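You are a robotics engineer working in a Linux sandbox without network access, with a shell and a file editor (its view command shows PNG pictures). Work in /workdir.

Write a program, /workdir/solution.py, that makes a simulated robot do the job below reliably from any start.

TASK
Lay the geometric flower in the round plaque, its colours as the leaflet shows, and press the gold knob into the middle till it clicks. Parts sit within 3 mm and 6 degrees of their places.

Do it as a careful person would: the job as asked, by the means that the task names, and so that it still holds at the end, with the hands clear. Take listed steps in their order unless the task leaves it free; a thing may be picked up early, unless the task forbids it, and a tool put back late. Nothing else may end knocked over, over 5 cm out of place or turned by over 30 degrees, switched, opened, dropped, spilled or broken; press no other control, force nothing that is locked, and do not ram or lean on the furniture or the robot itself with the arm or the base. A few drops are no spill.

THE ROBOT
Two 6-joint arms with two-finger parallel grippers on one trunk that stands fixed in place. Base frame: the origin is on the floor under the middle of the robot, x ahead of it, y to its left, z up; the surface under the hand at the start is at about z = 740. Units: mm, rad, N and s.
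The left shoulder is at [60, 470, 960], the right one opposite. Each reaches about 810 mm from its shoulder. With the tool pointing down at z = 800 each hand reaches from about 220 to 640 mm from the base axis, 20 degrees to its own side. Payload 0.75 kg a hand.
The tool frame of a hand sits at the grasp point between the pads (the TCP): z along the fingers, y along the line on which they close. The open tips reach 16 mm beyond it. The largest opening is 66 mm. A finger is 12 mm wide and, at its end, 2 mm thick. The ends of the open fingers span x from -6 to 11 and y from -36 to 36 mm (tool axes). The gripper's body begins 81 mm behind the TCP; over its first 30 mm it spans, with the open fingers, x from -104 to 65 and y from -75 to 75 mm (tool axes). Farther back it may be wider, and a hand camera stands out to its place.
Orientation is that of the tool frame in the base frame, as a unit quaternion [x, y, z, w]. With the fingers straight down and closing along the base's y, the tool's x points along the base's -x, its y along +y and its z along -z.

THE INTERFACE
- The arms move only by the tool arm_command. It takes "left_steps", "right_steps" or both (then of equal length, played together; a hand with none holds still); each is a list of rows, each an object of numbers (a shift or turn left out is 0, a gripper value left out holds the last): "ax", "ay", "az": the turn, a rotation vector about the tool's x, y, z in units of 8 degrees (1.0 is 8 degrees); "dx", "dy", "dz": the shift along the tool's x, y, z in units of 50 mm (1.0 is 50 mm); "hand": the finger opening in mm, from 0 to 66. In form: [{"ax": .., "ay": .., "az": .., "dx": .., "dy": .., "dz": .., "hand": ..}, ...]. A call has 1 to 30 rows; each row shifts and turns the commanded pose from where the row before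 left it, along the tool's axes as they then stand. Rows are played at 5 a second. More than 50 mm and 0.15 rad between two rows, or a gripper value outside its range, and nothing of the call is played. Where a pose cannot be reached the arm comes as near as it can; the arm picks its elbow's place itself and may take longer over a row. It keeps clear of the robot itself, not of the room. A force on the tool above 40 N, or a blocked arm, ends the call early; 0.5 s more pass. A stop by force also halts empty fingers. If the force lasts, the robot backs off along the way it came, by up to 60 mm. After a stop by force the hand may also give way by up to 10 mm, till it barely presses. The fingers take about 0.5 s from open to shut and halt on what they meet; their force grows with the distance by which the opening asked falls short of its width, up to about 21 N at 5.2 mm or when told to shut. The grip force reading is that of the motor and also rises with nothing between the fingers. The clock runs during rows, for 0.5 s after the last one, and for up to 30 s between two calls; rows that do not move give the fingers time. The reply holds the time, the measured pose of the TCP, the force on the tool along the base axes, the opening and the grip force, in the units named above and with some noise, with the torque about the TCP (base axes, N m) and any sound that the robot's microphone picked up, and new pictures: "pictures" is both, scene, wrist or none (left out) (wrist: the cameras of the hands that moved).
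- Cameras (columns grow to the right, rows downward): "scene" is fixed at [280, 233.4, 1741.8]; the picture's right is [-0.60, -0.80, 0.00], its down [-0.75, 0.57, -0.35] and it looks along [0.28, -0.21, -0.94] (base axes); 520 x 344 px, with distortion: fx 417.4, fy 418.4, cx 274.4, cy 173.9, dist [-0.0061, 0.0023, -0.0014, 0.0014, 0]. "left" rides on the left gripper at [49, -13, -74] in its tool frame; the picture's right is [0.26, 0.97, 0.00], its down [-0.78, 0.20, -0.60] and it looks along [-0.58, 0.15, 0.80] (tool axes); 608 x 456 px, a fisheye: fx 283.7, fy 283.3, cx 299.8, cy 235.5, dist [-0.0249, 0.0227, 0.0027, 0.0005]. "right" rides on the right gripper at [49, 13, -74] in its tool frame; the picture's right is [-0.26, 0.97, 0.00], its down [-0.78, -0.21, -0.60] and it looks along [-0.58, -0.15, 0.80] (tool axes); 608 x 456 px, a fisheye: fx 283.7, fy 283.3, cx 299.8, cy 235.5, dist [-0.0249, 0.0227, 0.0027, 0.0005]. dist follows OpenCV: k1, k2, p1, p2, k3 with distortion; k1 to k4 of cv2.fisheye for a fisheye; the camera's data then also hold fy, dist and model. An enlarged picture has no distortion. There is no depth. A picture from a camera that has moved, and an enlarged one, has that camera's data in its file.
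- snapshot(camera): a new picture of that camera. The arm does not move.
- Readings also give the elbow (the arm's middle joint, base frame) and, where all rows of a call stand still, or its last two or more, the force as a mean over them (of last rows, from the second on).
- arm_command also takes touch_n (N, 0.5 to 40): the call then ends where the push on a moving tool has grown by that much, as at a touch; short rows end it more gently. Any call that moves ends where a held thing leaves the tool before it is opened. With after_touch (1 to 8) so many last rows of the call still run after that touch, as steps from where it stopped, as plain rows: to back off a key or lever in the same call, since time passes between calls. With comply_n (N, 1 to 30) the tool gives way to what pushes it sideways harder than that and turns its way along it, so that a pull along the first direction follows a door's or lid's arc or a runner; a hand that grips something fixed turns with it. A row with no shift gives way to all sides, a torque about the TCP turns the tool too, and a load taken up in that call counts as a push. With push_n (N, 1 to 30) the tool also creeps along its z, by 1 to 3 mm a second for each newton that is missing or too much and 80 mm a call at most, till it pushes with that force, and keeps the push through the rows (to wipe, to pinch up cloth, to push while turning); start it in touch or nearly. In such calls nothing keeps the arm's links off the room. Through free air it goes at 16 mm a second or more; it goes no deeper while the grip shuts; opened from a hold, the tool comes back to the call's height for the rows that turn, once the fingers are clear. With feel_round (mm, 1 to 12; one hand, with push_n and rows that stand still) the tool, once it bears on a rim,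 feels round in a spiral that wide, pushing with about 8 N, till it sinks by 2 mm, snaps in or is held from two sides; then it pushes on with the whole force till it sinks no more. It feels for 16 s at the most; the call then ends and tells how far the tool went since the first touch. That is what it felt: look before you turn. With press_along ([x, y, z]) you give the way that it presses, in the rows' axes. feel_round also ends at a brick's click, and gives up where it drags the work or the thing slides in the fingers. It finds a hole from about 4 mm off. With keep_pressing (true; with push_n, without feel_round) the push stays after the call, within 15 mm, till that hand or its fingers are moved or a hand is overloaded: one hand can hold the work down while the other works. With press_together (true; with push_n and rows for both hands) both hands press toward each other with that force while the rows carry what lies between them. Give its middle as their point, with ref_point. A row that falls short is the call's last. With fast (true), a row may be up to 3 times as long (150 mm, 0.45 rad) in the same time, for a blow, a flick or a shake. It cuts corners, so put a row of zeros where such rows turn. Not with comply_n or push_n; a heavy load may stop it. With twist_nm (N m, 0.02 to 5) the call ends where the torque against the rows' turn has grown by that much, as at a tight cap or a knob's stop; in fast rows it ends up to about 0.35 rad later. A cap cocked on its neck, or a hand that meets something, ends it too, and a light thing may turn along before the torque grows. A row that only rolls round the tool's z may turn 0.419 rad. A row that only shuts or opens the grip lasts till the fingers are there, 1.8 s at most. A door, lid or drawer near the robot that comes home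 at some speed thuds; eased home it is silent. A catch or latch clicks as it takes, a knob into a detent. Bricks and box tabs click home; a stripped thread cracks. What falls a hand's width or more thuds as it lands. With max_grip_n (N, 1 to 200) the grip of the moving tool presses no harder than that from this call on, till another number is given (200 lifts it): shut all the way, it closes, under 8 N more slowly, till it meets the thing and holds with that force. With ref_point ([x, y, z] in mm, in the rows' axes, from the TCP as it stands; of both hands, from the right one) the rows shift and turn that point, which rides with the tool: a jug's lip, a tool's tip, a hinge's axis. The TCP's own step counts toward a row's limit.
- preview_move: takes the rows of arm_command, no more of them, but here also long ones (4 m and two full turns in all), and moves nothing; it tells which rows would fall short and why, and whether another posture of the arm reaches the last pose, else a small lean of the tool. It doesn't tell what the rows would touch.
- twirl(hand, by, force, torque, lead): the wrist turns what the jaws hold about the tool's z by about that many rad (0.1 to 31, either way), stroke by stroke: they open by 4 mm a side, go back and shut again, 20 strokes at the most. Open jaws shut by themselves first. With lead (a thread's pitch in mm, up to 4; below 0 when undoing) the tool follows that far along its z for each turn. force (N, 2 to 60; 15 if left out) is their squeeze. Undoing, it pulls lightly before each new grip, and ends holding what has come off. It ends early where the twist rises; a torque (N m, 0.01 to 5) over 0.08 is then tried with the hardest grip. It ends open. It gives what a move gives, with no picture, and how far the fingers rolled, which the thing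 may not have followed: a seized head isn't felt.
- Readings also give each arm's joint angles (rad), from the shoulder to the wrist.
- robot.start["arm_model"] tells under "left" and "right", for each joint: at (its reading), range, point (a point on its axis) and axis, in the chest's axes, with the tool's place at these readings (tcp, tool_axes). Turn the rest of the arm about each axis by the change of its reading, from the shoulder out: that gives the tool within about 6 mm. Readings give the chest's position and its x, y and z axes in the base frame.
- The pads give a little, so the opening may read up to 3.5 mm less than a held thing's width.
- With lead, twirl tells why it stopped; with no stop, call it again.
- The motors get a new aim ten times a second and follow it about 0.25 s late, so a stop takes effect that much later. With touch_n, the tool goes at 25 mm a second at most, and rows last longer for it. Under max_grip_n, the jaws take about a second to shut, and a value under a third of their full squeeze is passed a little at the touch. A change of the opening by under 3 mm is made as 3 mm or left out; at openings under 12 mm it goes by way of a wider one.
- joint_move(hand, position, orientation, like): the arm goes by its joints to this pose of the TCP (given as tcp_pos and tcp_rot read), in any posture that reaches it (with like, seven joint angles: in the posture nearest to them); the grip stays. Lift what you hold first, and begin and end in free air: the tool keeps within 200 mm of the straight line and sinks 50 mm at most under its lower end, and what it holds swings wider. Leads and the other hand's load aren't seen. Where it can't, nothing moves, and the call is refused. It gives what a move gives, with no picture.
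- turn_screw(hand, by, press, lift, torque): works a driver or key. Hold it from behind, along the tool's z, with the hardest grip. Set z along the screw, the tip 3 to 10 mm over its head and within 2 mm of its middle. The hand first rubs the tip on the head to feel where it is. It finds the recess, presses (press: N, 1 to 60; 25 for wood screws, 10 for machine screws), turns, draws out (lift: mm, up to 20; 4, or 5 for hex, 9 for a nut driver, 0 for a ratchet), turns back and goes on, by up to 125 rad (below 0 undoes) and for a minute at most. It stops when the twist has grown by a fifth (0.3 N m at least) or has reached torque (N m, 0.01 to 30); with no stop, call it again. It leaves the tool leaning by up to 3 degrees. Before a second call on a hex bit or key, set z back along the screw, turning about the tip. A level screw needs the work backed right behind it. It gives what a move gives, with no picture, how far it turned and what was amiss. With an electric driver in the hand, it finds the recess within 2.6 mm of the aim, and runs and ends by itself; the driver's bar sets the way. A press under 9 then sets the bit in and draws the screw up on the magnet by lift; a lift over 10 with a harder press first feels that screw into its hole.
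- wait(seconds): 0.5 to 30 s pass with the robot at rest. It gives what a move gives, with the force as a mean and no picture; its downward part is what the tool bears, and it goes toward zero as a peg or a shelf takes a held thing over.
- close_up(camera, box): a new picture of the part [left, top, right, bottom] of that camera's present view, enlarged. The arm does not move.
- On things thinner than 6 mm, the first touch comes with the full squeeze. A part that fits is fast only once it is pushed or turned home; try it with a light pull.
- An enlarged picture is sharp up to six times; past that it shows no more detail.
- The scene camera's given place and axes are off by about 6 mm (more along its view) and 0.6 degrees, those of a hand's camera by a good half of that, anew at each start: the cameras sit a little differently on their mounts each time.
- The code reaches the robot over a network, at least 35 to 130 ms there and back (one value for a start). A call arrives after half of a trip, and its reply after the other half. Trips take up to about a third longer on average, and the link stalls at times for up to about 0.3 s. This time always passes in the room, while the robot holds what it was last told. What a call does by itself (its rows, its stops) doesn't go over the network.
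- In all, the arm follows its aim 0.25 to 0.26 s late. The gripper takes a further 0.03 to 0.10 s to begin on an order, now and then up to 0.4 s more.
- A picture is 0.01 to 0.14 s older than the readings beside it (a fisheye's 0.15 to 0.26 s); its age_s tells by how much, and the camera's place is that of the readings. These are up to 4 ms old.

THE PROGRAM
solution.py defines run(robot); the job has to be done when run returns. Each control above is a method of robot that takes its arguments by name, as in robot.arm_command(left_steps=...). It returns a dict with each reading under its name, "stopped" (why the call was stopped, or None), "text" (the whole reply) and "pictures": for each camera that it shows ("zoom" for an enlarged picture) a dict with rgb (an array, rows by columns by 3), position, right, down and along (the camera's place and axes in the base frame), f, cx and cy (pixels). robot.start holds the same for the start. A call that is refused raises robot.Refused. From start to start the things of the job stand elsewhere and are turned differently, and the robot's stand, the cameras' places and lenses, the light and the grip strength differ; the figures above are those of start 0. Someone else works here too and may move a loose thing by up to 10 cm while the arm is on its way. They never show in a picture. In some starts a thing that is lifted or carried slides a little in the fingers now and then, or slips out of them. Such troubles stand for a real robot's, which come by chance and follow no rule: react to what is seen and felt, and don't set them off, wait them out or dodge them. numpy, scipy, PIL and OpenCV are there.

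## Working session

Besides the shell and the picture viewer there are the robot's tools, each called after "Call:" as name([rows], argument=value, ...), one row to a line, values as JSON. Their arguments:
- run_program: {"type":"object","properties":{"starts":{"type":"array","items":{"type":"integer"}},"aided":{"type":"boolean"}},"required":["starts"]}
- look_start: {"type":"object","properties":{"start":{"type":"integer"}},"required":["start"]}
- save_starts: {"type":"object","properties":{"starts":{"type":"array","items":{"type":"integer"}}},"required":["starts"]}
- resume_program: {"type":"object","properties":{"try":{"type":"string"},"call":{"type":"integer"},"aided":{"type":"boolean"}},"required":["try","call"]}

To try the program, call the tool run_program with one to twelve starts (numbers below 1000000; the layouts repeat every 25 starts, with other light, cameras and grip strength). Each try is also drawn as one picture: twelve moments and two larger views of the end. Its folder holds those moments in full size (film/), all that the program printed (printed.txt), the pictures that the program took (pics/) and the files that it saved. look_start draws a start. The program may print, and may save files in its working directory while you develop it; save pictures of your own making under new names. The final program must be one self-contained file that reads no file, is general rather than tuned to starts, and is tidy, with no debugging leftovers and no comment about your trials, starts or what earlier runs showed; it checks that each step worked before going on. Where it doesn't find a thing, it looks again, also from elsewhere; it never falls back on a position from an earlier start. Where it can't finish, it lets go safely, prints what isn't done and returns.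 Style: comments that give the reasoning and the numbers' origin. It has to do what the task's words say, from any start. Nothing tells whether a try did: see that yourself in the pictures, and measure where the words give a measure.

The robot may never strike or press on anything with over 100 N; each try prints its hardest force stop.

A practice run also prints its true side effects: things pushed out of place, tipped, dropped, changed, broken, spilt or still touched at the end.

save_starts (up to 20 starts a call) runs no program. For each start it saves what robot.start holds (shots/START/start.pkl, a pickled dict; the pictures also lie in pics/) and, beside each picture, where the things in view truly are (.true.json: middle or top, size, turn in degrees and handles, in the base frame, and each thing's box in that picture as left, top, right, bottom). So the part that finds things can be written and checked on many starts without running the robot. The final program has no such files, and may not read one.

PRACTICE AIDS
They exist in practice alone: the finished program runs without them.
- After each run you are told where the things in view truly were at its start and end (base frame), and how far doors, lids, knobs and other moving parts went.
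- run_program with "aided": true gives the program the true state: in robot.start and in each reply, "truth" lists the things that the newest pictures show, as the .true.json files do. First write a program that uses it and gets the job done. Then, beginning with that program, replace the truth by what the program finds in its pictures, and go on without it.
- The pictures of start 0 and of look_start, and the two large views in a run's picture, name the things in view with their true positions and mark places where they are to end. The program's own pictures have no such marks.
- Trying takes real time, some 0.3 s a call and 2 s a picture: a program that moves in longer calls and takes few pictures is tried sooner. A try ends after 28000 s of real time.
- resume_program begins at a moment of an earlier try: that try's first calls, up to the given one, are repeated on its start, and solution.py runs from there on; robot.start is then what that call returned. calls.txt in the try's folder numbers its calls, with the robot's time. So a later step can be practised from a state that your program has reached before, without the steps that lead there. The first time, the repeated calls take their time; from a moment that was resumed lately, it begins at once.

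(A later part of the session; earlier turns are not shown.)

```bash
cd /workdir/dev; cat src/65_grasp.py; cat src/80_lay.py
```

```text
# ---------------------------------------------------------------- Ways to take a part and to put it in

# The fingertips end this far over a part's bottom, so they stay 2.5 mm over the plaque when it is in its pocket.
TIP_HEIGHT = POCKET_DEPTH + 2.5
# Points of an open finger, from its pad outward: it tapers from 9 mm to 3 mm over its last 26 mm.
FINGER = np.array([(x, y, z) for x in (-7, 2, 11) for z, thick in ((16, 3), (8, 5), (0, 7), (-10, 9))
                   for y in (0, thick)], float)


def grasp_pose(flip, pitch):
    """The tool in a part's frame: pads on its flats, leaning along its length."""
    R = turn(EY * pitch) @ tool_axes(flip)
    return Pose(R, EZ * (TIP_HEIGHT + 3 * abs(math.sin(pitch))) - R @ FINGERTIP)


class Grasp:
    """A way to take a part: the tool in the part's frame as it comes, and once the pads have squared the part.

    twist and roll are what the pads have to square; gap is the room beside each open finger.
    The cost is 0 for an upright, square grasp with 8 mm of room, and about 3 for one that is just tolerable.
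    """

    def __init__(self, kind, flip, pitch, yaw, twist, roll, gap):
        self.key, self.lengthwise = (flip, pitch), yaw != 0 and not kind.round
        self.hold = grasp_pose(flip, pitch)
        if self.lengthwise:
            # A pointed end that misses the pad shoots the part away, so the pads reach 4 mm past the points.
            self.hold = Pose(turn(EZ * yaw)) @ self.hold @ Pose(p=4 * EZ)
        extent = (lifted(kind.outline) @ turn(EZ * (yaw + twist)))[:, 1]
        self.opening = min(66.0, np.ptp(extent) + 2 * gap)
        middle = level(yaw + twist + math.pi / 2) * (extent.max() + extent.min()) / 2
        R = turn(EZ * (yaw + twist)) @ turn(EX * roll) @ grasp_pose(flip, pitch).R
        self.approach = Pose(R, self.hold(FINGERTIP) + middle - R @ FINGERTIP)
        self.cost = 3 * pitch ** 2 + 4 * abs(twist) + 7 * abs(roll) + 3 * self.lengthwise + 0.15 * (8 - gap)


@functools.lru_cache(maxsize=None)
def all_grasps(kind):
    """Cheapest first. A petal turns square between closing pads from 20 degrees off.

    Its pointed ends give no such hold: taken lengthwise, it is only carried to a better place.
    """
    flips, pitches = (0, math.pi), np.radians(np.arange(-56, 57, 4))
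    if kind is KNOB:
        # The camera is kept 25 degrees or more off the knob's axis, so that the rim shows how it is held.
        ways, flips, pitches = [(yaw, 0, 0) for yaw in np.arange(18) * math.pi / 9], (0,), pitches[pitches < 0.1]
    else:
        ways = ([(0, twist, roll) for twist in (0, -0.17, 0.17, -0.35, 0.35) for roll in (0, -0.17, 0.17)]
                + [(math.pi / 2, 0, roll) for roll in (0, -0.12, 0.12)])
    choices = itertools.product(flips, pitches, ways, (8, 4.5))
    return sorted((Grasp(kind, flip, pitch, *way, gap) for flip, pitch, way, gap in choices), key=lambda g: g.cost)


def body_is_clear(tool, top):
    return tool(GRIPPER_BODY)[:, 2].min() > top


def body_keeps_off(tool, plaque, parts):
    """Whether the hand's body, where it is too low to pass over them, stays beside the plaque and these parts."""
    body = tool(GRIPPER_BODY)
    return all(apart(point, plaque.p) > PLAQUE_RADIUS + 30 and all(apart(point, pose.p) > 60 for _, pose in parts)
               for point in body[body[:, 2] < PLAQUE_Z + 20])


def finger_room(tool, opening, parts):
    """Least sideways distance between the open fingers and these parts."""
    points = tool(np.vstack([(FINGER + [0, opening / 2, 0]) * [1, side, 1] for side in (-1, 1)]))
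    room = 99.0
    for kind, pose in parts:
        local = pose.inv()(points)
        local = local[local[:, 2] < kind.height + 4]
        room = ((local[:, None, :2] - kind.outline) * kind.normals).sum(2).max(1).min(initial=room)
    return room


class Seat:
    """A part's way into a pocket: pointed end first, like a foot into a shoe. nose is that end's side of x.

    The pocket leaves 0.5 mm a side, and the arm comes to rest about 1 mm from where it is sent. But held
    back by 4 mm, a dipped point has over 2 mm of room a side; pushed forward, it is centred by the pocket's
    corner, and as the part comes level its sides follow.
    """

    def __init__(self, kind, index, yaw, nose):
        self.index, self.nose = index, nose
        self.place = POCKETS[index][1] @ Pose.flat(0, 0, 0, yaw)
        self.length = (kind.outline[:, 0] * nose).max()
        # With the point 4.5 mm deep, the part's widest place then meets the rim.
        self.tilt = min(0.15, 4.5 / (self.length + 5))
        self.back = 3.0 if kind.round else 4.0

    def pose(self, tilt, back, depth):
        """The part in the plaque's frame, with these shares of the tilt and the way back, and its point so deep."""
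        point = [self.nose * (self.length - self.back * back), 0, -depth]
        tipped = Pose(turn(EY * self.nose * self.tilt * tilt), point)
        return self.place @ tipped @ Pose(p=[-self.nose * self.length, 0, 0])


def all_seats(kind, index):
    """The knob may go in at each sixth of a turn: the fingers then stand between the petals' points."""
    if kind.turns == 1:
        return [Seat(kind, index, 0, -1)]
    turns = 6 if kind is KNOB else 2
    return [Seat(kind, index, k * 2 * math.pi / turns, nose) for k in range(turns) for nose in (-1, 1)]


def strain(arm, tool):
    """The cost of a nearly straight elbow, with which the arm follows its aim badly."""
    return 0.02 * max(0, arm.stretch(tool) - 570)


def best_seat(arm, plaque, seats, hold):
    """The seat that a part, held like this, can be brought into with the hand most upright; or None."""
    best, least = None, math.inf
    for seat in seats:
        tools = [plaque @ seat.pose(*stage) @ hold for stage in ((1, 1, 3), (0, 0, POCKET_DEPTH))]
        cost = max(math.pi - tool.tilt + strain(arm, tool) for tool in tools) + 0.05 * abs(arm.roll(tools[1]))
        if cost < least and all(body_is_clear(tool, PLAQUE_Z + 20) and arm.reaches(tool, 0.06) for tool in tools):
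            best, least = seat, cost
    return best


def choose_grasp(arm, kind, pose, others, plaque, seats):
    """The cheapest grasp, whether it leads straight into a seat (else the part is laid down nearer), and its cost."""
    leads, best = {}, (None, False, 99.0)
    neighbours = [(other, place) for other, place in others if apart(place.p, pose.p) < 90]
    for grasp in all_grasps(kind):
        if grasp.cost >= best[2]:
            break
        tool = pose @ grasp.approach
        if not (body_is_clear(tool, BOARD_Z + 7) and arm.reaches(tool, 0.01)):
            continue
        # The last 15 mm of reach take the shoulder near its stop, or the hand's body below the parts' tops.
        easy = body_is_clear(tool, TABLE_Z + 28) and arm.reaches(tool, 0.03)
        if not body_keeps_off(tool, plaque, [] if easy else others):
            continue
        if not grasp.lengthwise and grasp.key not in leads:
            leads[grasp.key] = best_seat(arm, plaque, seats, grasp.hold) is not None
        direct = not grasp.lengthwise and leads[grasp.key]
        squeeze = max(0, 4 - finger_room(tool, grasp.opening, neighbours))
        cost = grasp.cost + 3 * (not direct) + 3 * (not easy) + strain(arm, tool) + 0.6 * squeeze
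        if cost < best[2]:
            best = grasp, direct, cost
    return best
# ---------------------------------------------------------------- Laying the parts

BETWEEN_FINGERS = [170, 70, 430, 330]  # the box of a hand's picture that shows a held part


class Load:
    """A part in a hand: its pose in the tool's frame, where it lay, and whether it has run into something."""

    def __init__(self, kind, pose, origin):
        self.kind, self.pose, self.origin, self.bumped = kind, pose, origin, False


def is_holding(arm):
    return arm.load is not None and arm.width > 10  # no part is thinner than 16 mm


def same_turn(kind, pose, yaw):
    """The same part, with its frame turned by its symmetry to lie nearest to this yaw."""
    off = wrap(yaw - pose.yaw)
    return pose @ Pose.flat(0, 0, 0, off if kind.round else off - wrap(off, 2 * math.pi / kind.turns))


def pick(table, arm, kind, pose, grasp):
    """Take a part and lift it. A last look from 22 mm above the grasp leaves little room for the arm's errors."""
    table.travel(arm, pose @ grasp.approach, 66)
    arm.steer((pose @ grasp.approach).shifted(EZ * 22), step=12)
    seen = table.find(arm.look(), kind, pose, 15)
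    if seen is None:
        raise Trouble(f"a {kind.name} is not where it was seen")
    seen = same_turn(kind, seen, pose.yaw)
    if abs(wrap(seen.yaw - pose.yaw)) > 0.25:
        raise Trouble(f"a {kind.name} has been turned")
    target = seen @ grasp.approach
    if not arm.reaches(target, 0.005):
        # Only a changed tilt can cause this, and the tilt is the least certain part of the pose.
        target = Pose(pose.R, seen.p) @ grasp.approach
    arm.steer(target.shifted(EZ * 14), grip=grasp.opening)
    arm.steer(target, step=5)
    note('pick err', f1(arm.pose.p - target.p))
    # Friction makes small corrections overshoot, so a small miss is let be. Too low holds better than too high,
    # and matters only in a pocket, where the fingertips have to stay over the rim.
    for _ in range(3):
        miss = arm.pose.p - target.p + 0.7 * EZ
        if np.linalg.norm(miss[:2] if grasp.lengthwise and miss[2] < 0 else miss) > 2.7:
            arm.steer(target)
            note('pick err', f1(arm.pose.p - target.p))
    if arm.pose.p[2] > target.p[2] + 3.5:
        raise Trouble(f"a {kind.name} or something beside it is under a finger")
    middle = arm.pose.inv()(seen([0, 0, TIP_HEIGHT]))
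    arm.set_grip(0)
    note('width', arm.width)
    # The pads give by up to 3.5 mm.
    if not kind.width - 5 < arm.width < (60 if grasp.lengthwise else kind.width + 3):
        raise Trouble(f"a {kind.name} did not come between the fingers")
    R = grasp.hold.R.T
    arm.load = Load(kind, Pose(R, (middle * [1, grasp.lengthwise, 1]) - R @ EZ * TIP_HEIGHT), seen)
    table.lift(arm)


def see_load(arm):
    """Measure anew how the part sits, as it may have slid. False if it does not sit square between the pads."""
    load = arm.load
    if not is_holding(arm):
        raise Trouble(f"a {load.kind.name} slipped out of the fingers")
    picture = arm.look(BETWEEN_FINGERS)
    pose, share = measure_held(picture, load.kind, load.pose, load.bumped)
    note('held', f1(pose.p), f1((load.pose.inv() @ pose).p), f1(eul(load.pose.inv() @ pose)), f2(share))
    keep('held', pic=picture, name=load.kind.name, expected=load.pose, held=pose, share=share)
    if share > 0.5:
        load.pose = pose
    return share > 0.4


def insert(table, arm, seat):
    """Bring the held part to the floor of its pocket, by the seat's way. Returns whether it went in.

    Part and plaque are measured by the same camera from the same place, so the camera's errors cancel.
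    """
    nose = EX * seat.nose * seat.length

    def tool(*stage):
        return plaque @ seat.pose(*stage) @ arm.load.pose.inv()

    def part():
        return (plaque @ seat.place).inv() @ arm.pose @ arm.load.pose

    def point():
        return part()(nose) - nose

    def hover(height, slack):
        for _ in range(4):
            note('hover', f1(point()), f1(eul(part())))
            if apart(arm.pose.p, tool(1, 1, -height).p) < slack:
                return True
            arm.steer(tool(1, 1, -height))
        return apart(arm.pose.p, tool(1, 1, -height).p) < slack + 0.7

    plaque = table.plaque
    table.unsure.add(seat.index)  # a part that slips from here on may fall right into its pocket
    table.travel(arm, tool(1, 1, -20))
    if not see_load(arm):
        return False
    plaque = table.see_plaque(arm.look())
    # The laid parts stand 11 mm high, with 4 mm or more between them and the next one.
    if not hover(18, 4):
        return False
    arm.steer(tool(1, 1, -4))
    see_load(arm)
    plaque = table.see_plaque(arm.look())
    if not hover(4, 1.3):
        return False
    arm.load.bumped = True
    # The point dips in and is pushed forward. A few newtons guide the part, and do not turn it in the pads.
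    ahead = (plaque @ seat.place).R[:, 0] * seat.nose
    arm.steer(tool(1, 1, min(3.5, seat.tilt * seat.length)), force=NO_FORCE, step=3)
    note('dip  ', f1(point()), f1(eul(part())), f1(arm.force))
    if point()[2] > -1.2:
        arm.steer(tool(1, 1, 3), force=-1.5 * EZ)
        note('dip  ', f1(point()), f1(eul(part())), f1(arm.force))
    arm.steer(tool(1, 0, 4), force=2.5 * ahead - 1.5 * EZ, step=2)
    note('ahead', f1(point()), f1(eul(part())), f1(arm.force))
    for down in (3, 6):
        if apart(point(), np.zeros(2)) > 5:
            return False  # the point has not caught in the pocket's corner
        arm.steer(tool(0.75, 0, 5), tool(0.5, 0, POCKET_DEPTH), force=2.5 * ahead - down * EZ, step=2)
        note('half ', f1(point()), f1(part().p), f1(eul(part())), f1(arm.force))
        if part().p[2] < -POCKET_DEPTH / 2:
            break
    if apart(point(), np.zeros(2)) > 3.5:
        return False
    arm.steer(tool(0.25, 0, POCKET_DEPTH), tool(0, 0, POCKET_DEPTH), force=ahead - 5 * EZ)
    note('level', f1(part().p), f1(eul(part())), f1(arm.force))
    # With one end on the rim, its middle stays half a pocket's depth too high.
    return part().p[2] < -POCKET_DEPTH / 2 - 0.5


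SPINS = sorted(np.arange(-6, 7) * 0.5, key=abs)


def free_spots(table, arm):
    """Bare places on the table near an arm: first those well off the plaque, which may have been moved."""
    spots = [np.array([x, y * arm.sign, TABLE_Z]) for x in range(280, 420, 25) for y in range(120, 440, 25)]
    # A part reaches 37 mm from its middle, and the open fingers as far.
    spots = [spot for spot in spots
             if apart(spot, table.plaque.p) > PLAQUE_RADIUS + 60 and apart(spot, arm.shoulder) > 310
             and np.linalg.norm(table.wood - spot[:2], axis=1).min(initial=99) > 40
             and all(apart(spot, pose.p) > 75 for _, pose in table.loose)]
    return sorted(spots, key=lambda spot: (apart(spot, table.plaque.p) < PLAQUE_RADIUS + 130, apart(spot, arm.pose.p)))


def put_down(table, arm, taker):
    """Lay the held part where the taker can best take it, or else where it lay; returns that pose.

    For the other arm, it has to lie as near to it as may be and point at it, so that its hand can lean.
    """
    load, arm.load = arm.load, None
    hold, yaw = load.pose.inv(), (arm.pose @ load.pose).yaw - arm.bearing(arm.pose.p)
    spots, spins = free_spots(table, arm), [yaw + spin for spin in SPINS]
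    if taker is not arm:
        spots, spins = sorted(spots, key=lambda spot: apart(spot, taker.shoulder)), (0, math.pi)
    # A part that lay tilted may have to be let go so, on its edge, for the hand's body to clear the table.
    tilted = Pose(turn(-EZ * load.origin.yaw) @ load.origin.R, EZ * load.origin.tilt * load.kind.width / 2)
    places = (Pose.flat(*spot, taker.bearing(spot) + spin) @ tilt
              for tilt in (Pose(), tilted) for spot in spots for spin in spins)
    place = next((p for p in places if body_is_clear(p @ hold, TABLE_Z + 6) and arm.reaches(p @ hold, 0.1)
                  and body_keeps_off(p @ hold, table.plaque, table.loose)), load.origin)
    note('PUT DOWN', f1(place.p), arm.side, 'for', taker.side)
    table.travel(arm, place @ hold)
    arm.steer((place @ hold).shifted(EZ * 8))
    arm.steer(place @ hold, force=-2 * EZ, step=4)
    table.let_go(arm)
    return place


def take_askew(table, arm, kind, rough, pictures):
    """Take a part that lies on its side or leans on something, across the narrow way of its patch of colour."""
    floor = table.support(rough.p)
    patch = find_patch(pictures, kind.colour, np.r_[rough.p[:2], floor + 10], table.known_parts())
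    keep('patch', pics=pictures, name=kind.name, rough=rough, patch=patch)
    if patch is None:
        raise Trouble(f"a {kind.name} is not where it was seen")
    middle, yaw, width = patch
    bearing = arm.bearing(middle)
    target = arm.tips_at(np.r_[middle[:2], floor + 9], bearing + wrap(yaw - bearing, math.pi), 0.03)
    note('ASKEW', kind.name, f1(middle), f1(math.degrees(yaw)), f1(width))
    table.travel(arm, target, min(66, width + 22))
    arm.steer(target.shifted(EZ * 32))
    arm.steer(target.shifted(EZ * 16))
    if arm.feel_down(16):
        arm.steer(arm.pose.shifted(EZ * 2), force=NO_FORCE)
    arm.set_grip(0)
    note('width', arm.width)
    arm.load = Load(kind, target.inv() @ Pose.flat(*middle[:2], floor, yaw), rough)
    if not is_holding(arm):
        raise Trouble(f"a {kind.name} did not come between the fingers")
    arm.steer(raised(arm.pose, CARRY_Z + 10), step=12)


def lay_flat(table, arm):
    """Set such a part down on the bare table, where it can be found again lying flat.

    Held by its faces, it is let go at a lean of 43 degrees: a petal on its side tips over from 34 degrees on.
    """
    lean = 0.75 if arm.width < PART_HEIGHT + 4 else 0.0

    def is_clear(tool):
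        return (arm.reaches(tool, 0.15) and arm.reaches(raised(tool, CARRY_Z + 10), 0.15)
                and body_keeps_off(tool, table.plaque, table.loose))

    tools = (Pose(tool_axes(arm.bearing(spot) + spin) @ turn(EX * side * lean), spot + EZ * 8) @ Pose(p=-FINGERTIP)
             for spot in free_spots(table, arm) for spin in SPINS for side in (1, -1))
    tool = next(filter(is_clear, tools), None)
    if tool is None:
        raise Trouble("there is no room to lay a part down")
    note('LAY FLAT', f1(tool(FINGERTIP)), lean, f1(eul(tool)), f1(math.degrees(arm.roll(tool))))
    arm.steer(raised(tool, CARRY_Z + 10), step=30)
    arm.steer(tool.shifted(EZ * 24))
    arm.feel_down(26)
    arm.steer(arm.pose, force=NO_FORCE)
    arm.set_grip(arm.width + 9)
    arm.load = None
    arm.steer(arm.pose @ Pose(p=-35 * EZ))
    table.stale = True


def choose_part(table, kind):
    """Take a loose part off the list: one on the plaque first, else the nearest."""
    def misses(pose):
        return sum(apart(pose.p, place) < SAME_PLACE for place in table.missed)

    def candidates():
        return [pose for other, pose in table.loose if other is kind]

    if all(misses(pose) > 1 for pose in candidates()):
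        for picture in table.lookouts():
            spotted = spot_parts(picture, kind.colour, WORK_X, picture.pose.p[1] + np.array([-260, 260]), BOARD_Z)
            table.add_loose([(other, pose) for other, pose, _ in spotted], picture.pose.p)
            if any(misses(pose) <= 1 for pose in candidates()):
                break
    if not candidates():
        raise Trouble(f"no loose {kind.name} is in sight and within reach")
    rough = min(candidates(), key=lambda pose: (misses(pose), -table.support(pose.p), table.distance(pose.p)))
    table.loose = [(other, pose) for other, pose in table.loose if pose is not rough]
    return rough


def plan_grasp(table, arm, kind, pose):
    """The grasp for a part, and the seat that it leads into; no seat if the part has to be laid down nearer first."""
    plans = []
    # The far pockets leave least choice of grasp, so they get the near parts, which leave most.
    pockets = sorted(table.open_pockets(kind), key=lambda k: -apart(table.pocket(k).p, arm.shoulder))
    for rank, index in enumerate(pockets):
        seats = all_seats(kind, index)
        grasp, direct, cost = choose_grasp(arm, kind, pose, table.known_parts(), table.plaque, seats)
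        covered = any(apart(other.p, table.pocket(index).p) < 35 for _, other in table.loose)
        plans.append((cost + 0.5 * rank + 9 * covered, grasp, direct, seats))
    cost, grasp, direct, seats = min(plans, key=lambda plan: plan[0])
    if grasp is None:
        raise Trouble(f"a {kind.name} lies out of reach")
    note('PLAN', kind.name, 'pocket', seats[0].index, 'direct', direct, 'lengthwise', grasp.lengthwise, f2(grasp.key), 'cost', f1(cost), 'opening', f1(grasp.opening))
    return grasp, best_seat(arm, table.plaque, seats, grasp.hold) if direct else None


def locate(table, arm, kind, rough):
    """A part's pose from 70 mm above, and if need be from the side too. One that lies askew is laid flat instead."""
    pictures = []
    for aside in (0, 1.3 * arm.sign):
        above = arm.reaching(arm.short_of(rough.p + EZ * 70), arm.bearing(rough.p) + aside, 0.03)
        table.travel(table.use(arm), above, 66)
        pictures.append(arm.look())
        pose = table.find(pictures[-1], kind, rough, 70)
        if pose:
            # If what was found is a neighbour, the part that was looked for takes its place on the list.
            table.loose = [(other, rough if other is kind and apart(place.p, pose.p) < SAME_PLACE else place)
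                           for other, place in table.loose]
            return pose
    take_askew(table, arm, kind, rough, pictures)
    lay_flat(table, arm)
    return None


def lay(table, kind):
    """Bring one loose part of a kind into one of its pockets.

    If it does not go in as it is held, it is laid down and taken afresh, and after that passed to the other arm.
    """
    rough = choose_part(table, kind)
    first = table.nearest_arm(rough.p)
    second = table.other(first)
    for arm, taker in ((first, first), (first, second), (second, second), (second, first), (first, first)):
        table.missed.append(rough.p)  # till it is in the hand; after a trouble, another part is then tried first
        pose = locate(table, arm, kind, rough)
        if pose is None:
            return
        grasp, seat = plan_grasp(table, arm, kind, pose)
        pick(table, arm, kind, pose, grasp)
        table.missed.pop()
        if kind is KNOB:
            table.clicks_before_knob = table.link.clicks
        if seat and any(insert(table, arm, seat) for _ in range(3)):
            table.let_go(arm)
            table.check_pocket(arm, seat.index)
            if seat.index not in table.seated:
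                raise Trouble(f"a {kind.name} does not lie in its pocket")
            return
        rough = put_down(table, arm, taker)
    raise Trouble(f"a {kind.name} does not go into its pocket")


KNOB_TOP = PART_HEIGHT + Knob.DOME - POCKET_DEPTH


def press_knob(table):
    """Press on the seated knob with closed fingertips, harder and harder, till it clicks. True if it has."""
    if table.clicked:
        return True
    arm = table.use(min(table.arms, key=lambda arm: (arm in table.parked, apart(table.plaque.p, arm.shoulder))))
    table.travel(arm, arm.tips_at(table.plaque.p + EZ * 50, None, 0.1), 66)
    dome = arm.tips_at(table.see_plaque(arm.look())(EZ * KNOB_TOP), None, 0.1)
    arm.steer(dome.shifted(EZ * 12), grip=0)
    for _ in range(3):
        arm.steer(dome.shifted(EZ * 5))
        if apart(arm.pose.p, dome.p) < 1.5:
            break
    arm.steer(dome, force=-3 * EZ, step=3)
    note('dome', f1(arm.pose.p - dome.p), f1(arm.force))
    touch = arm.pose
    # Push fits take 5 to 45 N, and the robot stops by itself at 40. Fingers that sink by 8 mm have slid off the dome.
    for force in range(8, 44, 5):
        arm.steer(touch, force=-force * EZ)
        note('press', force, f1(arm.pose.p - dome.p), f1(arm.force), table.link.clicks)
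        if table.clicked or arm.pose.p[2] < touch.p[2] - 8:
            break
    table.let_go(arm)
    table.stale = True
    return table.clicked
```

```bash
cd /workdir/dev; cat src/70_job.py src/75_slide.py src/90_run.py
```

```text
# ---------------------------------------------------------------- What is known of the table

# At this height of the fingertips, a held part passes 13 mm over one that lies loose on the plaque.
CARRY_Z = PLAQUE_Z + 38
# A hand can grasp up to 735 mm from its shoulder, and the view from above is some 15 mm off.
# What shows beyond that is print on the leaflet.
GRASP_REACH = 750


def raised(pose, z):
    """A tool pose moved straight up or down so that its fingertips are at this height."""
    return pose.shifted(EZ * (z - pose(FINGERTIP)[2]))


class Table:
    """The arms, the cameras, and what is known of the things on the table."""

    def __init__(self, robot):
        self.link = Link(robot)
        self.arms = self.left, self.right = Arm(self.link, "left"), Arm(self.link, "right")
        self.scene = SceneCamera(self.link)
        self.parked = {}  # arm: which of its parking poses it is in
        self.plaque = self.home = self.goal = None  # where the plaque is, was found, and is worked on
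        self.pattern = []  # the kind of part that belongs in each pocket
        self.seated = set()  # the pockets in which the right part has been seen
        self.unsure = set()  # the pockets that a hand's camera has yet to look at
        self.clicks_before_knob = math.inf
        self.loose, self.wood = [], np.zeros((0, 2))
        self.missed = []  # places from which a part could not be taken
        self.draws, self.drawn = 0, 0  # how often the plaque was to be drawn in, and was
        self.stale = True  # whether things may have moved since the last look from above

    @property
    def clicked(self):
        """Whether a click was heard since the knob came to its hole."""
        return self.link.clicks > self.clicks_before_knob

    def pocket(self, index):
        return self.plaque @ POCKETS[index][1]

    def open_pockets(self, kind):
        return [k for k, wanted in enumerate(self.pattern) if wanted is kind and k not in self.seated]

    def is_laid(self, pose):
        return any(apart(pose.p, self.pocket(k).p) < SAME_PLACE / 2 for k in self.seated)

    def known_parts(self):
        return self.loose + [(self.pattern[k].sunk, self.pocket(k)) for k in self.seated]

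    def support(self, point):
        """Height of what a loose part lies on, to within 6 mm."""
        return PLAQUE_Z - 2 if apart(point, self.plaque.p) < PLAQUE_RADIUS else BOARD_Z

    def other(self, arm):
        return self.right if arm is self.left else self.left

    def nearest_arm(self, point):
        return min(self.arms, key=lambda arm: apart(point, arm.shoulder))

    def distance(self, point):
        return apart(point, self.nearest_arm(point).shoulder)

    def lift(self, arm):
        if arm.pose(FINGERTIP)[2] < CARRY_Z - 4:
            arm.steer(raised(arm.pose, CARRY_Z), step=12)

    def let_go(self, arm):
        """Take the load off the arm, so that it doesn't spring aside, open a little, and rise."""
        if arm.pose(FINGERTIP)[2] < CARRY_Z - 4:
            arm.steer(arm.pose, force=NO_FORCE)
        if arm.width > 5:
            arm.set_grip(arm.width + 7)
        arm.load = None
        self.lift(arm)

    def park(self, arm, choice=0):
        if self.parked.get(arm) == choice:
            return
        self.lift(arm)
        home = parking_poses(arm, self.scene.whole.pose.p)[choice]
        # Never lower than the start on the way: beside the table there may be furniture.
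        above = home.shifted(EZ * max(0, arm.aim.p[2] - home.p[2]))
        play({arm: arm.route(arm.aim, above, 45) + [home]}, grip=66, rest=2)
        self.parked[arm] = choice

    def fold(self):
        for arm in self.arms:
            if arm not in self.parked:
                self.park(arm)

    def unpark(self, arm):
        """Come forward high over the table's edge, clear of the robot's stand."""
        if self.parked.pop(arm, None) is not None:
            point = np.array([380, 0.6 * arm.shoulder[1], TABLE_Z + 200])
            arm.move(Pose(tool_axes(arm.bearing(point)), point), step=45, rest=2)

    def use(self, arm):
        """Clear the way for this arm."""
        self.park(self.other(arm))
        self.unpark(arm)
        return arm

    def travel(self, arm, pose, grip=None):
        """Over everything on the table to a point above this pose."""
        self.lift(arm)
        arm.steer(raised(pose, max(pose(FINGERTIP)[2], CARRY_Z)), step=35, grip=grip)

    def lookouts(self):
        """Pictures from high above the table by the hands' cameras, for what the scene camera misses."""
        for arm in self.arms:
            for x, y in ((340, 110), (430, 330), (330, 290)):
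                self.lift(self.use(arm))
                arm.move(arm.reaching(np.array([x, y * arm.sign, TABLE_Z + 210]), 0.0, 0.06), grip=66, rest=3)
                yield arm.look()

    def find_plaque(self):
        """The plaque and a picture of it: from above with the arms folded in several ways, else by a hand's camera."""
        yaw = self.plaque.yaw if self.plaque else 0.0
        for choice in range(4):
            for arm in self.arms:
                self.park(arm, choice)
            found = self.scene.plaque(yaw, self.seated)
            if found:
                return found
        for picture in self.lookouts():
            middle = Pose.flat(np.mean(WORK_X), picture.pose.p[1], PLAQUE_Z, yaw)
            seen = see_plaque(picture, middle, (np.ptp(WORK_X) / 2,), self.seated)
            if seen:
                picture.pose = flattened(seen) @ seen.inv() @ picture.pose
                self.fold()
                if self.scene.white is None:
                    self.scene.white = grout_white(self.scene.look(), flattened(seen))
                return flattened(seen), picture
        raise Trouble("the plaque is not in sight")

    def survey(self):
        """Fold the arms away, find the plaque and the loose parts, and check the laid ones."""
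        self.plaque, picture = self.find_plaque()
        self.wood, parts = self.scene.wood(self.plaque), self.scene.parts()
        # A folded arm may hide a pocket, so a laid part counts as gone only once a hand's camera misses it too.
        self.unsure |= {k for k in self.seated if not lies_in(picture, self.pattern[k], self.pocket(k))}
        note('UNSURE', self.unsure)
        for k in sorted(self.unsure, key=lambda k: self.pocket(k).p[1]):
            self.check_pocket(self.nearest_arm(self.pocket(k).p), k)
        self.fold()
        self.loose = []
        self.add_loose(parts, self.scene.whole.pose.p)
        self.stale = False

    def holds(self, arm, index):
        """Whether a pocket has its part. A look slantwise and across its length shows an end left on the rim."""
        kind, place = self.pattern[index], self.pocket(index)
        if kind is KNOB and self.clicked:
            return True
        bearing = arm.bearing(place.p)
        yaw = bearing + wrap(place.yaw + math.pi / 2 - bearing, math.pi)
        above = arm.short_of(place.p - 45 * level(yaw) + EZ * (CARRY_Z - PLAQUE_Z))
        self.travel(self.use(arm), arm.tips_at(above, yaw, 0.03), 66)
        picture = arm.look()
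        place = self.see_plaque(picture) @ POCKETS[index][1]
        # With one side on the hole's rim, the knob leans by 12 degrees or more.
        askew = kind.round and (place.inv() @ measure_part(picture, kind.sunk, place)[0]).tilt > 0.12
        note('askew', askew)
        return not askew and lies_in(picture, kind, place)

    def check_pocket(self, arm, index):
        if self.holds(arm, index):
            self.seated.add(index)
        else:
            self.seated.discard(index)
        self.unsure.discard(index)

    def align(self):
        """The shift that both arms' errors share is the scene camera's own, and is put right there."""
        shift = np.r_[np.mean([arm.errors[6:8] for arm in self.arms], 0), 0]
        note('ALIGN', f1(shift))
        for arm in self.arms:
            arm.errors[6:9] -= shift
        self.scene.fix, self.stale = self.scene.fix.shifted(-shift), True

    def add_loose(self, parts, eye):
        """Note parts that were spotted as if on a board. On the plaque they are 15 mm higher, so nearer to the eye."""
        for kind, pose in parts:
            view = eye - pose(EZ * kind.height / 2)
            higher = pose.shifted(view * 15 / view[2])
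            if apart(higher.p, self.plaque.p) < PLAQUE_RADIUS:
                pose = higher
            known = self.is_laid(pose) or any(apart(pose.p, other.p) < SAME_PLACE for _, other in self.loose)
            if not known and self.distance(pose.p) < GRASP_REACH:
                self.loose.append((kind, pose))

    def measure(self, picture, kind, rough):
        """A petal on the plaque may have fallen into a pocket; what then shows of it fits clearly better."""
        pose, share = measure_part(picture, kind, rough)
        if not kind.round and self.support(rough.p) > BOARD_Z:
            upper, upper_share = measure_part(picture, kind.sunk, rough.shifted(EZ * POCKET_DEPTH))
            if upper_share > share + 0.1:
                return upper @ Pose(p=-EZ * POCKET_DEPTH), upper_share
        return pose, share

    def find(self, picture, kind, rough, reach):
        """The pose of a part that lies on its bottom within reach of a rough pose, by a hand's picture; or None.

        A right fit agrees on three quarters of the edge or more, a wrong one on less than half.
        """
        xs, ys = (rough.p[k] + np.array([-reach - 40, reach + 40]) for k in (0, 1))
        spotted = [pose for other, pose, _ in spot_parts(picture, kind.colour, xs, ys, self.support(rough.p))
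                   if other is kind]
        best, most, enough = None, 0.55, 0.78 if kind.round else 0.87
        for pose in [rough] + sorted(spotted, key=lambda pose: apart(pose.p, rough.p)):
            # A fit that began far off may stop half way; a second one from there ends it.
            for _ in range(1 if kind.round else 2):
                # A part that was found where it was expected is not given up for a clearer one beside it.
                limit = SAME_PLACE if best and most > 0.7 else reach
                if most < enough and apart(pose.p, rough.p) < min(reach, limit):
                    pose, share = self.measure(picture, kind, pose)
                    note('find', kind.name, f1(pose.p), f1(eul(pose)), f2(share))
                    # A free tilt lets a wrong fit match more edge, so it has to show more.
                    share -= 0.17 * (pose.tilt > 0.06)
                    if share > most and pose.tilt < 0.6 and not self.is_laid(pose):
                        best, most = pose, share
        keep('find', pic=picture, name=kind.name, rough=rough, best=best, share=most)
        return best

    def see_plaque(self, picture):
        """The plaque as this hand's picture has it. Used as it is, it cancels what is left of the arm's errors."""
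        plaque = see_plaque(picture, self.plaque, (0, 25), self.seated)
        if plaque is None:
            keep('noplaque', pic=picture, plaque=self.plaque, seated=list(self.seated))
            raise Trouble("the plaque is not where it was seen")
        self.plaque = flattened(plaque)
        return plaque
# ---------------------------------------------------------------- Moving the plaque

def segment_distances(points, a, b):
    s = np.clip((points - a) @ (b - a) / ((b - a) @ (b - a) + 1e-9), 0, 1)
    return np.linalg.norm(points - a - s[:, None] * (b - a), axis=1)


def working_place(table):
    """Where the plaque should lie for the arms to reach all pockets, with a free way there.

    At x = 362, as the arms read it, the hands that work at its near rim just keep clear of the robot's stand.
    """
    near = Pose(POINTING_DOWN, [362, 0, PLAQUE_Z])
    least = 2 * near.p[0] - np.mean([arm.reading(near).p[0] for arm in table.arms])
    obstacles = np.vstack([table.wood] + [pose(lifted(kind.outline))[:, :2] for kind, pose in table.loose])
    jobs = {(table.nearest_arm(pose.p), k) for kind, pose in table.loose for k in table.open_pockets(kind)}

    def reach(arm, pocket):
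        """A hand can lean along a pocket's length, which adds 110 mm to its reach, but not across it."""
        return apart(pocket.p, arm.shoulder) - 110 * abs(math.cos(pocket.yaw - arm.bearing(pocket.p)))

    def cost(goal):
        gap = segment_distances(obstacles, table.plaque.p[:2], goal.p[:2]).min(initial=999) - PLAQUE_RADIUS
        return max((reach(arm, goal @ POCKETS[k][1]) for arm, k in jobs), default=0) + 2 * max(0, 14 - gap)

    return min((Pose.flat(least + x, y, PLAQUE_Z, table.plaque.yaw)
                for x in range(0, 40, 6) for y in sorted(range(-60, 70, 5), key=abs)), key=cost)


def pushing_pose(arm, tips, drawing):
    """For drawing, the hands turn their narrow camera sides to each other; for pushing, the cameras face the plaque."""
    return arm.tips_at(tips, arm.sign * (1.1 if drawing else 0.1), 0.06)


def set_fingers(table, spots, drawing):
    """Lower each hand's closed fingertips at its spot in the plaque's frame.

    For drawing they go onto a pocket's floor, for pushing half way down the rim.
    """
    plaque = table.plaque
    for arm, spot in zip(table.arms, spots):
        table.unpark(arm)
        table.travel(arm, pushing_pose(arm, plaque(spot) + EZ * 50, drawing), grip=66)
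    for arm, spot in zip(table.arms, spots):
        arm.steer(pushing_pose(arm, plaque(spot) + EZ * 28, drawing))
        seen = table.see_plaque(arm.look())
        if apart(seen.p, plaque.p) > 20:
            raise Trouble("the plaque has been moved")
        top = pushing_pose(arm, seen(spot), drawing)
        arm.steer(top.shifted(EZ * 16), grip=0)
        if drawing:
            arm.steer(top.shifted(-EZ * POCKET_DEPTH), force=-3 * EZ, step=5)
        else:
            arm.steer(top.shifted(-EZ * PLAQUE_HEIGHT / 2), force=NO_FORCE, step=5)
        note('fingers', f1(arm.pose.p - top.p), f1(arm.lag), f1(math.degrees(math.pi - arm.pose.tilt)))
        if arm.pose.p[2] > top.p[2] - POCKET_DEPTH / 2:
            raise Trouble("the fingers came down on the plaque's top")


def slide(table, goal, drawing):
    """Move the plaque to a goal with both hands' fingertips, against its friction of about 15 N.

    One arm alone is too soft across its plane for that; two brace each other. They still trail by
    centimetres, so each stroke adds what is missing. It ends early if a finger slips off or an arm is held back.
    """
    arms = table.arms

    def tips():
        return np.array([arm.pose(FINGERTIP) for arm in arms])

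    starts = tips()
    ways = (goal @ table.plaque.inv())(starts) - starts
    ways += 10 * unit(ways)  # the room between the fingers and what they push on
    # Pushing runs along the arms' stiff planes, where long strokes would drive the force up to the robot's stop.
    stroke = 25 if drawing else 11
    length = np.linalg.norm(ways, axis=1).max()
    leans = [pushing_pose(arm, start, drawing).R for arm, start in zip(arms, starts)]
    for count in range(int(1.7 * length / stroke) + 6):
        now = tips()
        done, risen = ((now - starts) * ways).sum() / (ways * ways).sum() * length, (now - starts)[:, 2]
        forces = np.array([arm.force for arm in arms])
        note('slide', f1(done), f1(now), [(f1(a.lag), f1(a.force)) for a in arms])
        slipped = risen.max() > 7 or drawing and risen.min() < -7
        if done > length - 3 or slipped or max(np.linalg.norm(arm.lag) for arm in arms) > 62:
            break
        wanted = starts + ways * min(1, (done + stroke) / length)
        # The plaque fixes the distance between the hands, so they are moved as one rigid body.
        spin = wrap(heading(wanted[0] - wanted[1]) - heading(now[0] - now[1]))
        strokes = (wanted - now).mean(0) + 0.5 * spin * np.cross(EZ, now - now.mean(0))
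        if drawing:
            # The first pull lifts upright fingers by 2 mm, and leaning ones ride up the pocket's wall as on a ramp.
            # To press them down any further would only add friction.
            strokes[:, 2] = [-(1 + 12 * (math.pi - arm.pose.tilt)) * (count < 2) for arm in arms]
        else:
            # The strokes shrink as the force nears the robot's stop at 40 N. An arm that pushes outward also
            # bears down, which adds to the plaque's friction: the aim rises to keep that near 5 N.
            strokes *= np.clip((36 - np.linalg.norm(forces, axis=1).max()) / 14, 0.3, 1)
            strokes[:, 2] = np.clip(0.25 * (forces[:, 2] - 5) - 0.3 * risen, -1.5, 2)
        moves = {}
        for k, arm in enumerate(arms):
            lean = pushing_pose(arm, wanted[k], drawing).R
            change, leans[k] = turn_vector(lean @ leans[k].T), lean
            moves[arm] = [Pose(turn(s * change) @ arm.aim.R, arm.aim(FINGERTIP) + s * strokes[k]) @ Pose(p=-FINGERTIP)
                          for s in (1 / 3, 2 / 3, 1)]
        play(moves, rest=2)
    # The load is taken off before the fingers rise, or they would spring forward.
    play({arm: arm.route(arm.aim, arm.read.shifted(-3 * unit(way)), 15) for arm, way in zip(arms, ways)}, rest=2)
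    play({arm: [arm.aim.shifted(EZ * z) for z in (15, 30, 45, 60)] for arm in arms})
    table.stale = True


def draw_in(table):
    """Draw the plaque to its working place by two empty outer pockets. True once it is there, or as near as it gets."""
    plaque = table.plaque
    if not table.drawn:
        table.home, table.goal = plaque, working_place(table)
    travel = table.goal.p - plaque.p
    spots = [POCKETS[k][1]([8, 0, 0]) for k in range(6, 12) if k not in table.seated]
    pairs = [(a, b) for a in spots for b in spots if (plaque(a) - plaque(b))[1] > 150]  # a hand is 150 mm wide
    note('DRAW', f1(plaque.p), f1(math.degrees(plaque.yaw)), 'goal', f1(table.goal.p), f1(math.degrees(table.goal.yaw)))
    # Each further draw gains less, so the goal widens.
    there = np.linalg.norm(travel) < 15 + 10 * table.drawn and abs(wrap(plaque.yaw - table.goal.yaw)) < 0.3
    if there or not pairs or table.draws >= 6:
        return True
    table.draws += 1

    def cost(pair):
        """The arms pull best side by side and at about 530 mm from their shoulders."""
        points = plaque(pair) + travel / 2
        return sum(abs(apart(p, arm.shoulder) - 530) for p, arm in zip(points, table.arms)) + 0.3 * np.ptp(points[:, 0])

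    set_fingers(table, min(pairs, key=cost), drawing=True)
    table.drawn += 1
    slide(table, table.goal, drawing=True)
    return False


def push_back(table):
    """Push the plaque back to where it was found. True once it is there, well within the task's 5 cm."""
    if table.home is None or apart(table.home.p, table.plaque.p) < 35:
        return True
    travel = table.home.p - table.plaque.p
    note('BACK', f1(table.plaque.p), f1(math.degrees(table.plaque.yaw)), 'home', f1(table.home.p), f1(math.degrees(table.home.yaw)))
    if abs(heading(travel)) > 1.2:
        raise Trouble("the plaque lies beside or beyond its place, where the hands cannot push it from")
    behind = math.pi + np.clip(0.6 * heading(travel), -0.3, 0.3) - table.plaque.yaw
    # At 50 degrees to each side the fingers cradle the disc, and each arm pushes along its stiff plane.
    # They go farther round where the robot's stand leaves them no room there.
    for spread in np.radians([50, 56, 62, 68]):
        spots = [(PLAQUE_RADIUS + 14) * level(behind + side * spread) for side in (-1, 1)]
        if all(arm.reaches(Pose(tool_axes(arm.sign * 0.1), table.plaque(spot) - 6 * EX), 0.07)
               for arm, spot in zip(table.arms, spots)):
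            break
    note('spread', f1(math.degrees(spread)))
    set_fingers(table, spots, drawing=False)
    slide(table, table.plaque.shifted(travel), drawing=False)
    return False
# ---------------------------------------------------------------- The job

def free_hands(table):
    """Lay down what a hand still holds, and bring the fingers clear of the work."""
    for arm in table.arms:
        if is_holding(arm):
            put_down(table, arm, arm)
        elif arm not in table.parked:
            table.let_go(arm)


def persist(table, tries, step, *arguments):
    """Repeat a step till it says that it is done. After any trouble, free the hands and look afresh."""
    troubles = 0
    for _ in range(tries):
        try:
            if table.stale:
                free_hands(table)
                table.survey()
            if step(table, *arguments):
                return
            troubles = 0
        except FAULTS as trouble:
            print("Looking again:", trouble)
            note('TROUBLE', trouble, '' if isinstance(trouble, Trouble) else __import__('traceback').format_exc())
            troubles, table.stale = troubles + 1, True
            if troubles >= min(tries, 10):  # by then each part of a kind has been tried three times
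                raise
    raise Trouble("a step did not come to its end")


def read_leaflet(table):
    """Learn which colour belongs in which pocket. The plaque looks the same after a sixth of a turn."""
    y = table.plaque.p[1]

    def pictures():
        yield table.scene.look(leaflet_plane(y)([(up, across, 0) for up in PAGE_X for across in PAGE_Y]))
        yield table.scene.look()
        yield from table.lookouts()

    for picture in pictures():
        flower = read_flower(picture, y)
        if flower:
            yaw, table.pattern = flower
            table.plaque = nearest_turn(table.plaque, yaw)
            return True
    raise Trouble("the leaflet cannot be read")


def calibrate_arm(table, arm):
    """A plaque that was moved meanwhile would pass for an error of the arm, so it is looked for once more."""
    calibrate(table.use(arm), table.plaque)
    if apart(table.find_plaque()[0].p, table.plaque.p) > 6:
        raise Trouble("the plaque has been moved")
    return True


def lay_next(table, kinds):
    """Lay one more part, in the leaflet's order: the inner ring, the outer one, the knob. True when none is left."""
    kind = next((kind for kind in kinds if table.open_pockets(kind)), None)
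    if kind is None:
        return True
    if draw_in(table):
        lay(table, kind)
    return False


def make_flower(table):
    persist(table, 4, read_leaflet)
    for arm in table.arms:
        persist(table, 4, calibrate_arm, arm)
    table.align()
    # Each part may take three rounds or so. The looks from above between the stages check all pockets again,
    # and what has come out is laid anew.
    persist(table, 45, lay_next, PETALS)
    table.stale = True
    persist(table, 14, lay_next, KINDS)
    persist(table, 4, press_knob)
    persist(table, 8, lay_next, KINDS)


def put_back(table):
    table.stale = True
    persist(table, 5, push_back)


def withdraw(table):
    """Whatever went before, the hands end empty and folded away."""
    free_hands(table)
    table.fold()


def run(robot):
    table = Table(robot)
    for stage, failure in ((make_flower, "Giving up"), (put_back, "The plaque is not back in its place"),
                           (withdraw, "The hands may not be clear")):
        try:
            stage(table)
        except FAULTS as trouble:
            print(f"{failure}: {trouble}")
    missing = [kind.name for kind in KINDS for _ in table.open_pockets(kind)]
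    if missing or not table.pattern:
        print("Not laid:", ", ".join(missing) or "all parts")
    if not table.clicked:
        print("The knob has not clicked.")
    elif not missing:
        print("The flower is laid and the knob has clicked.")
```

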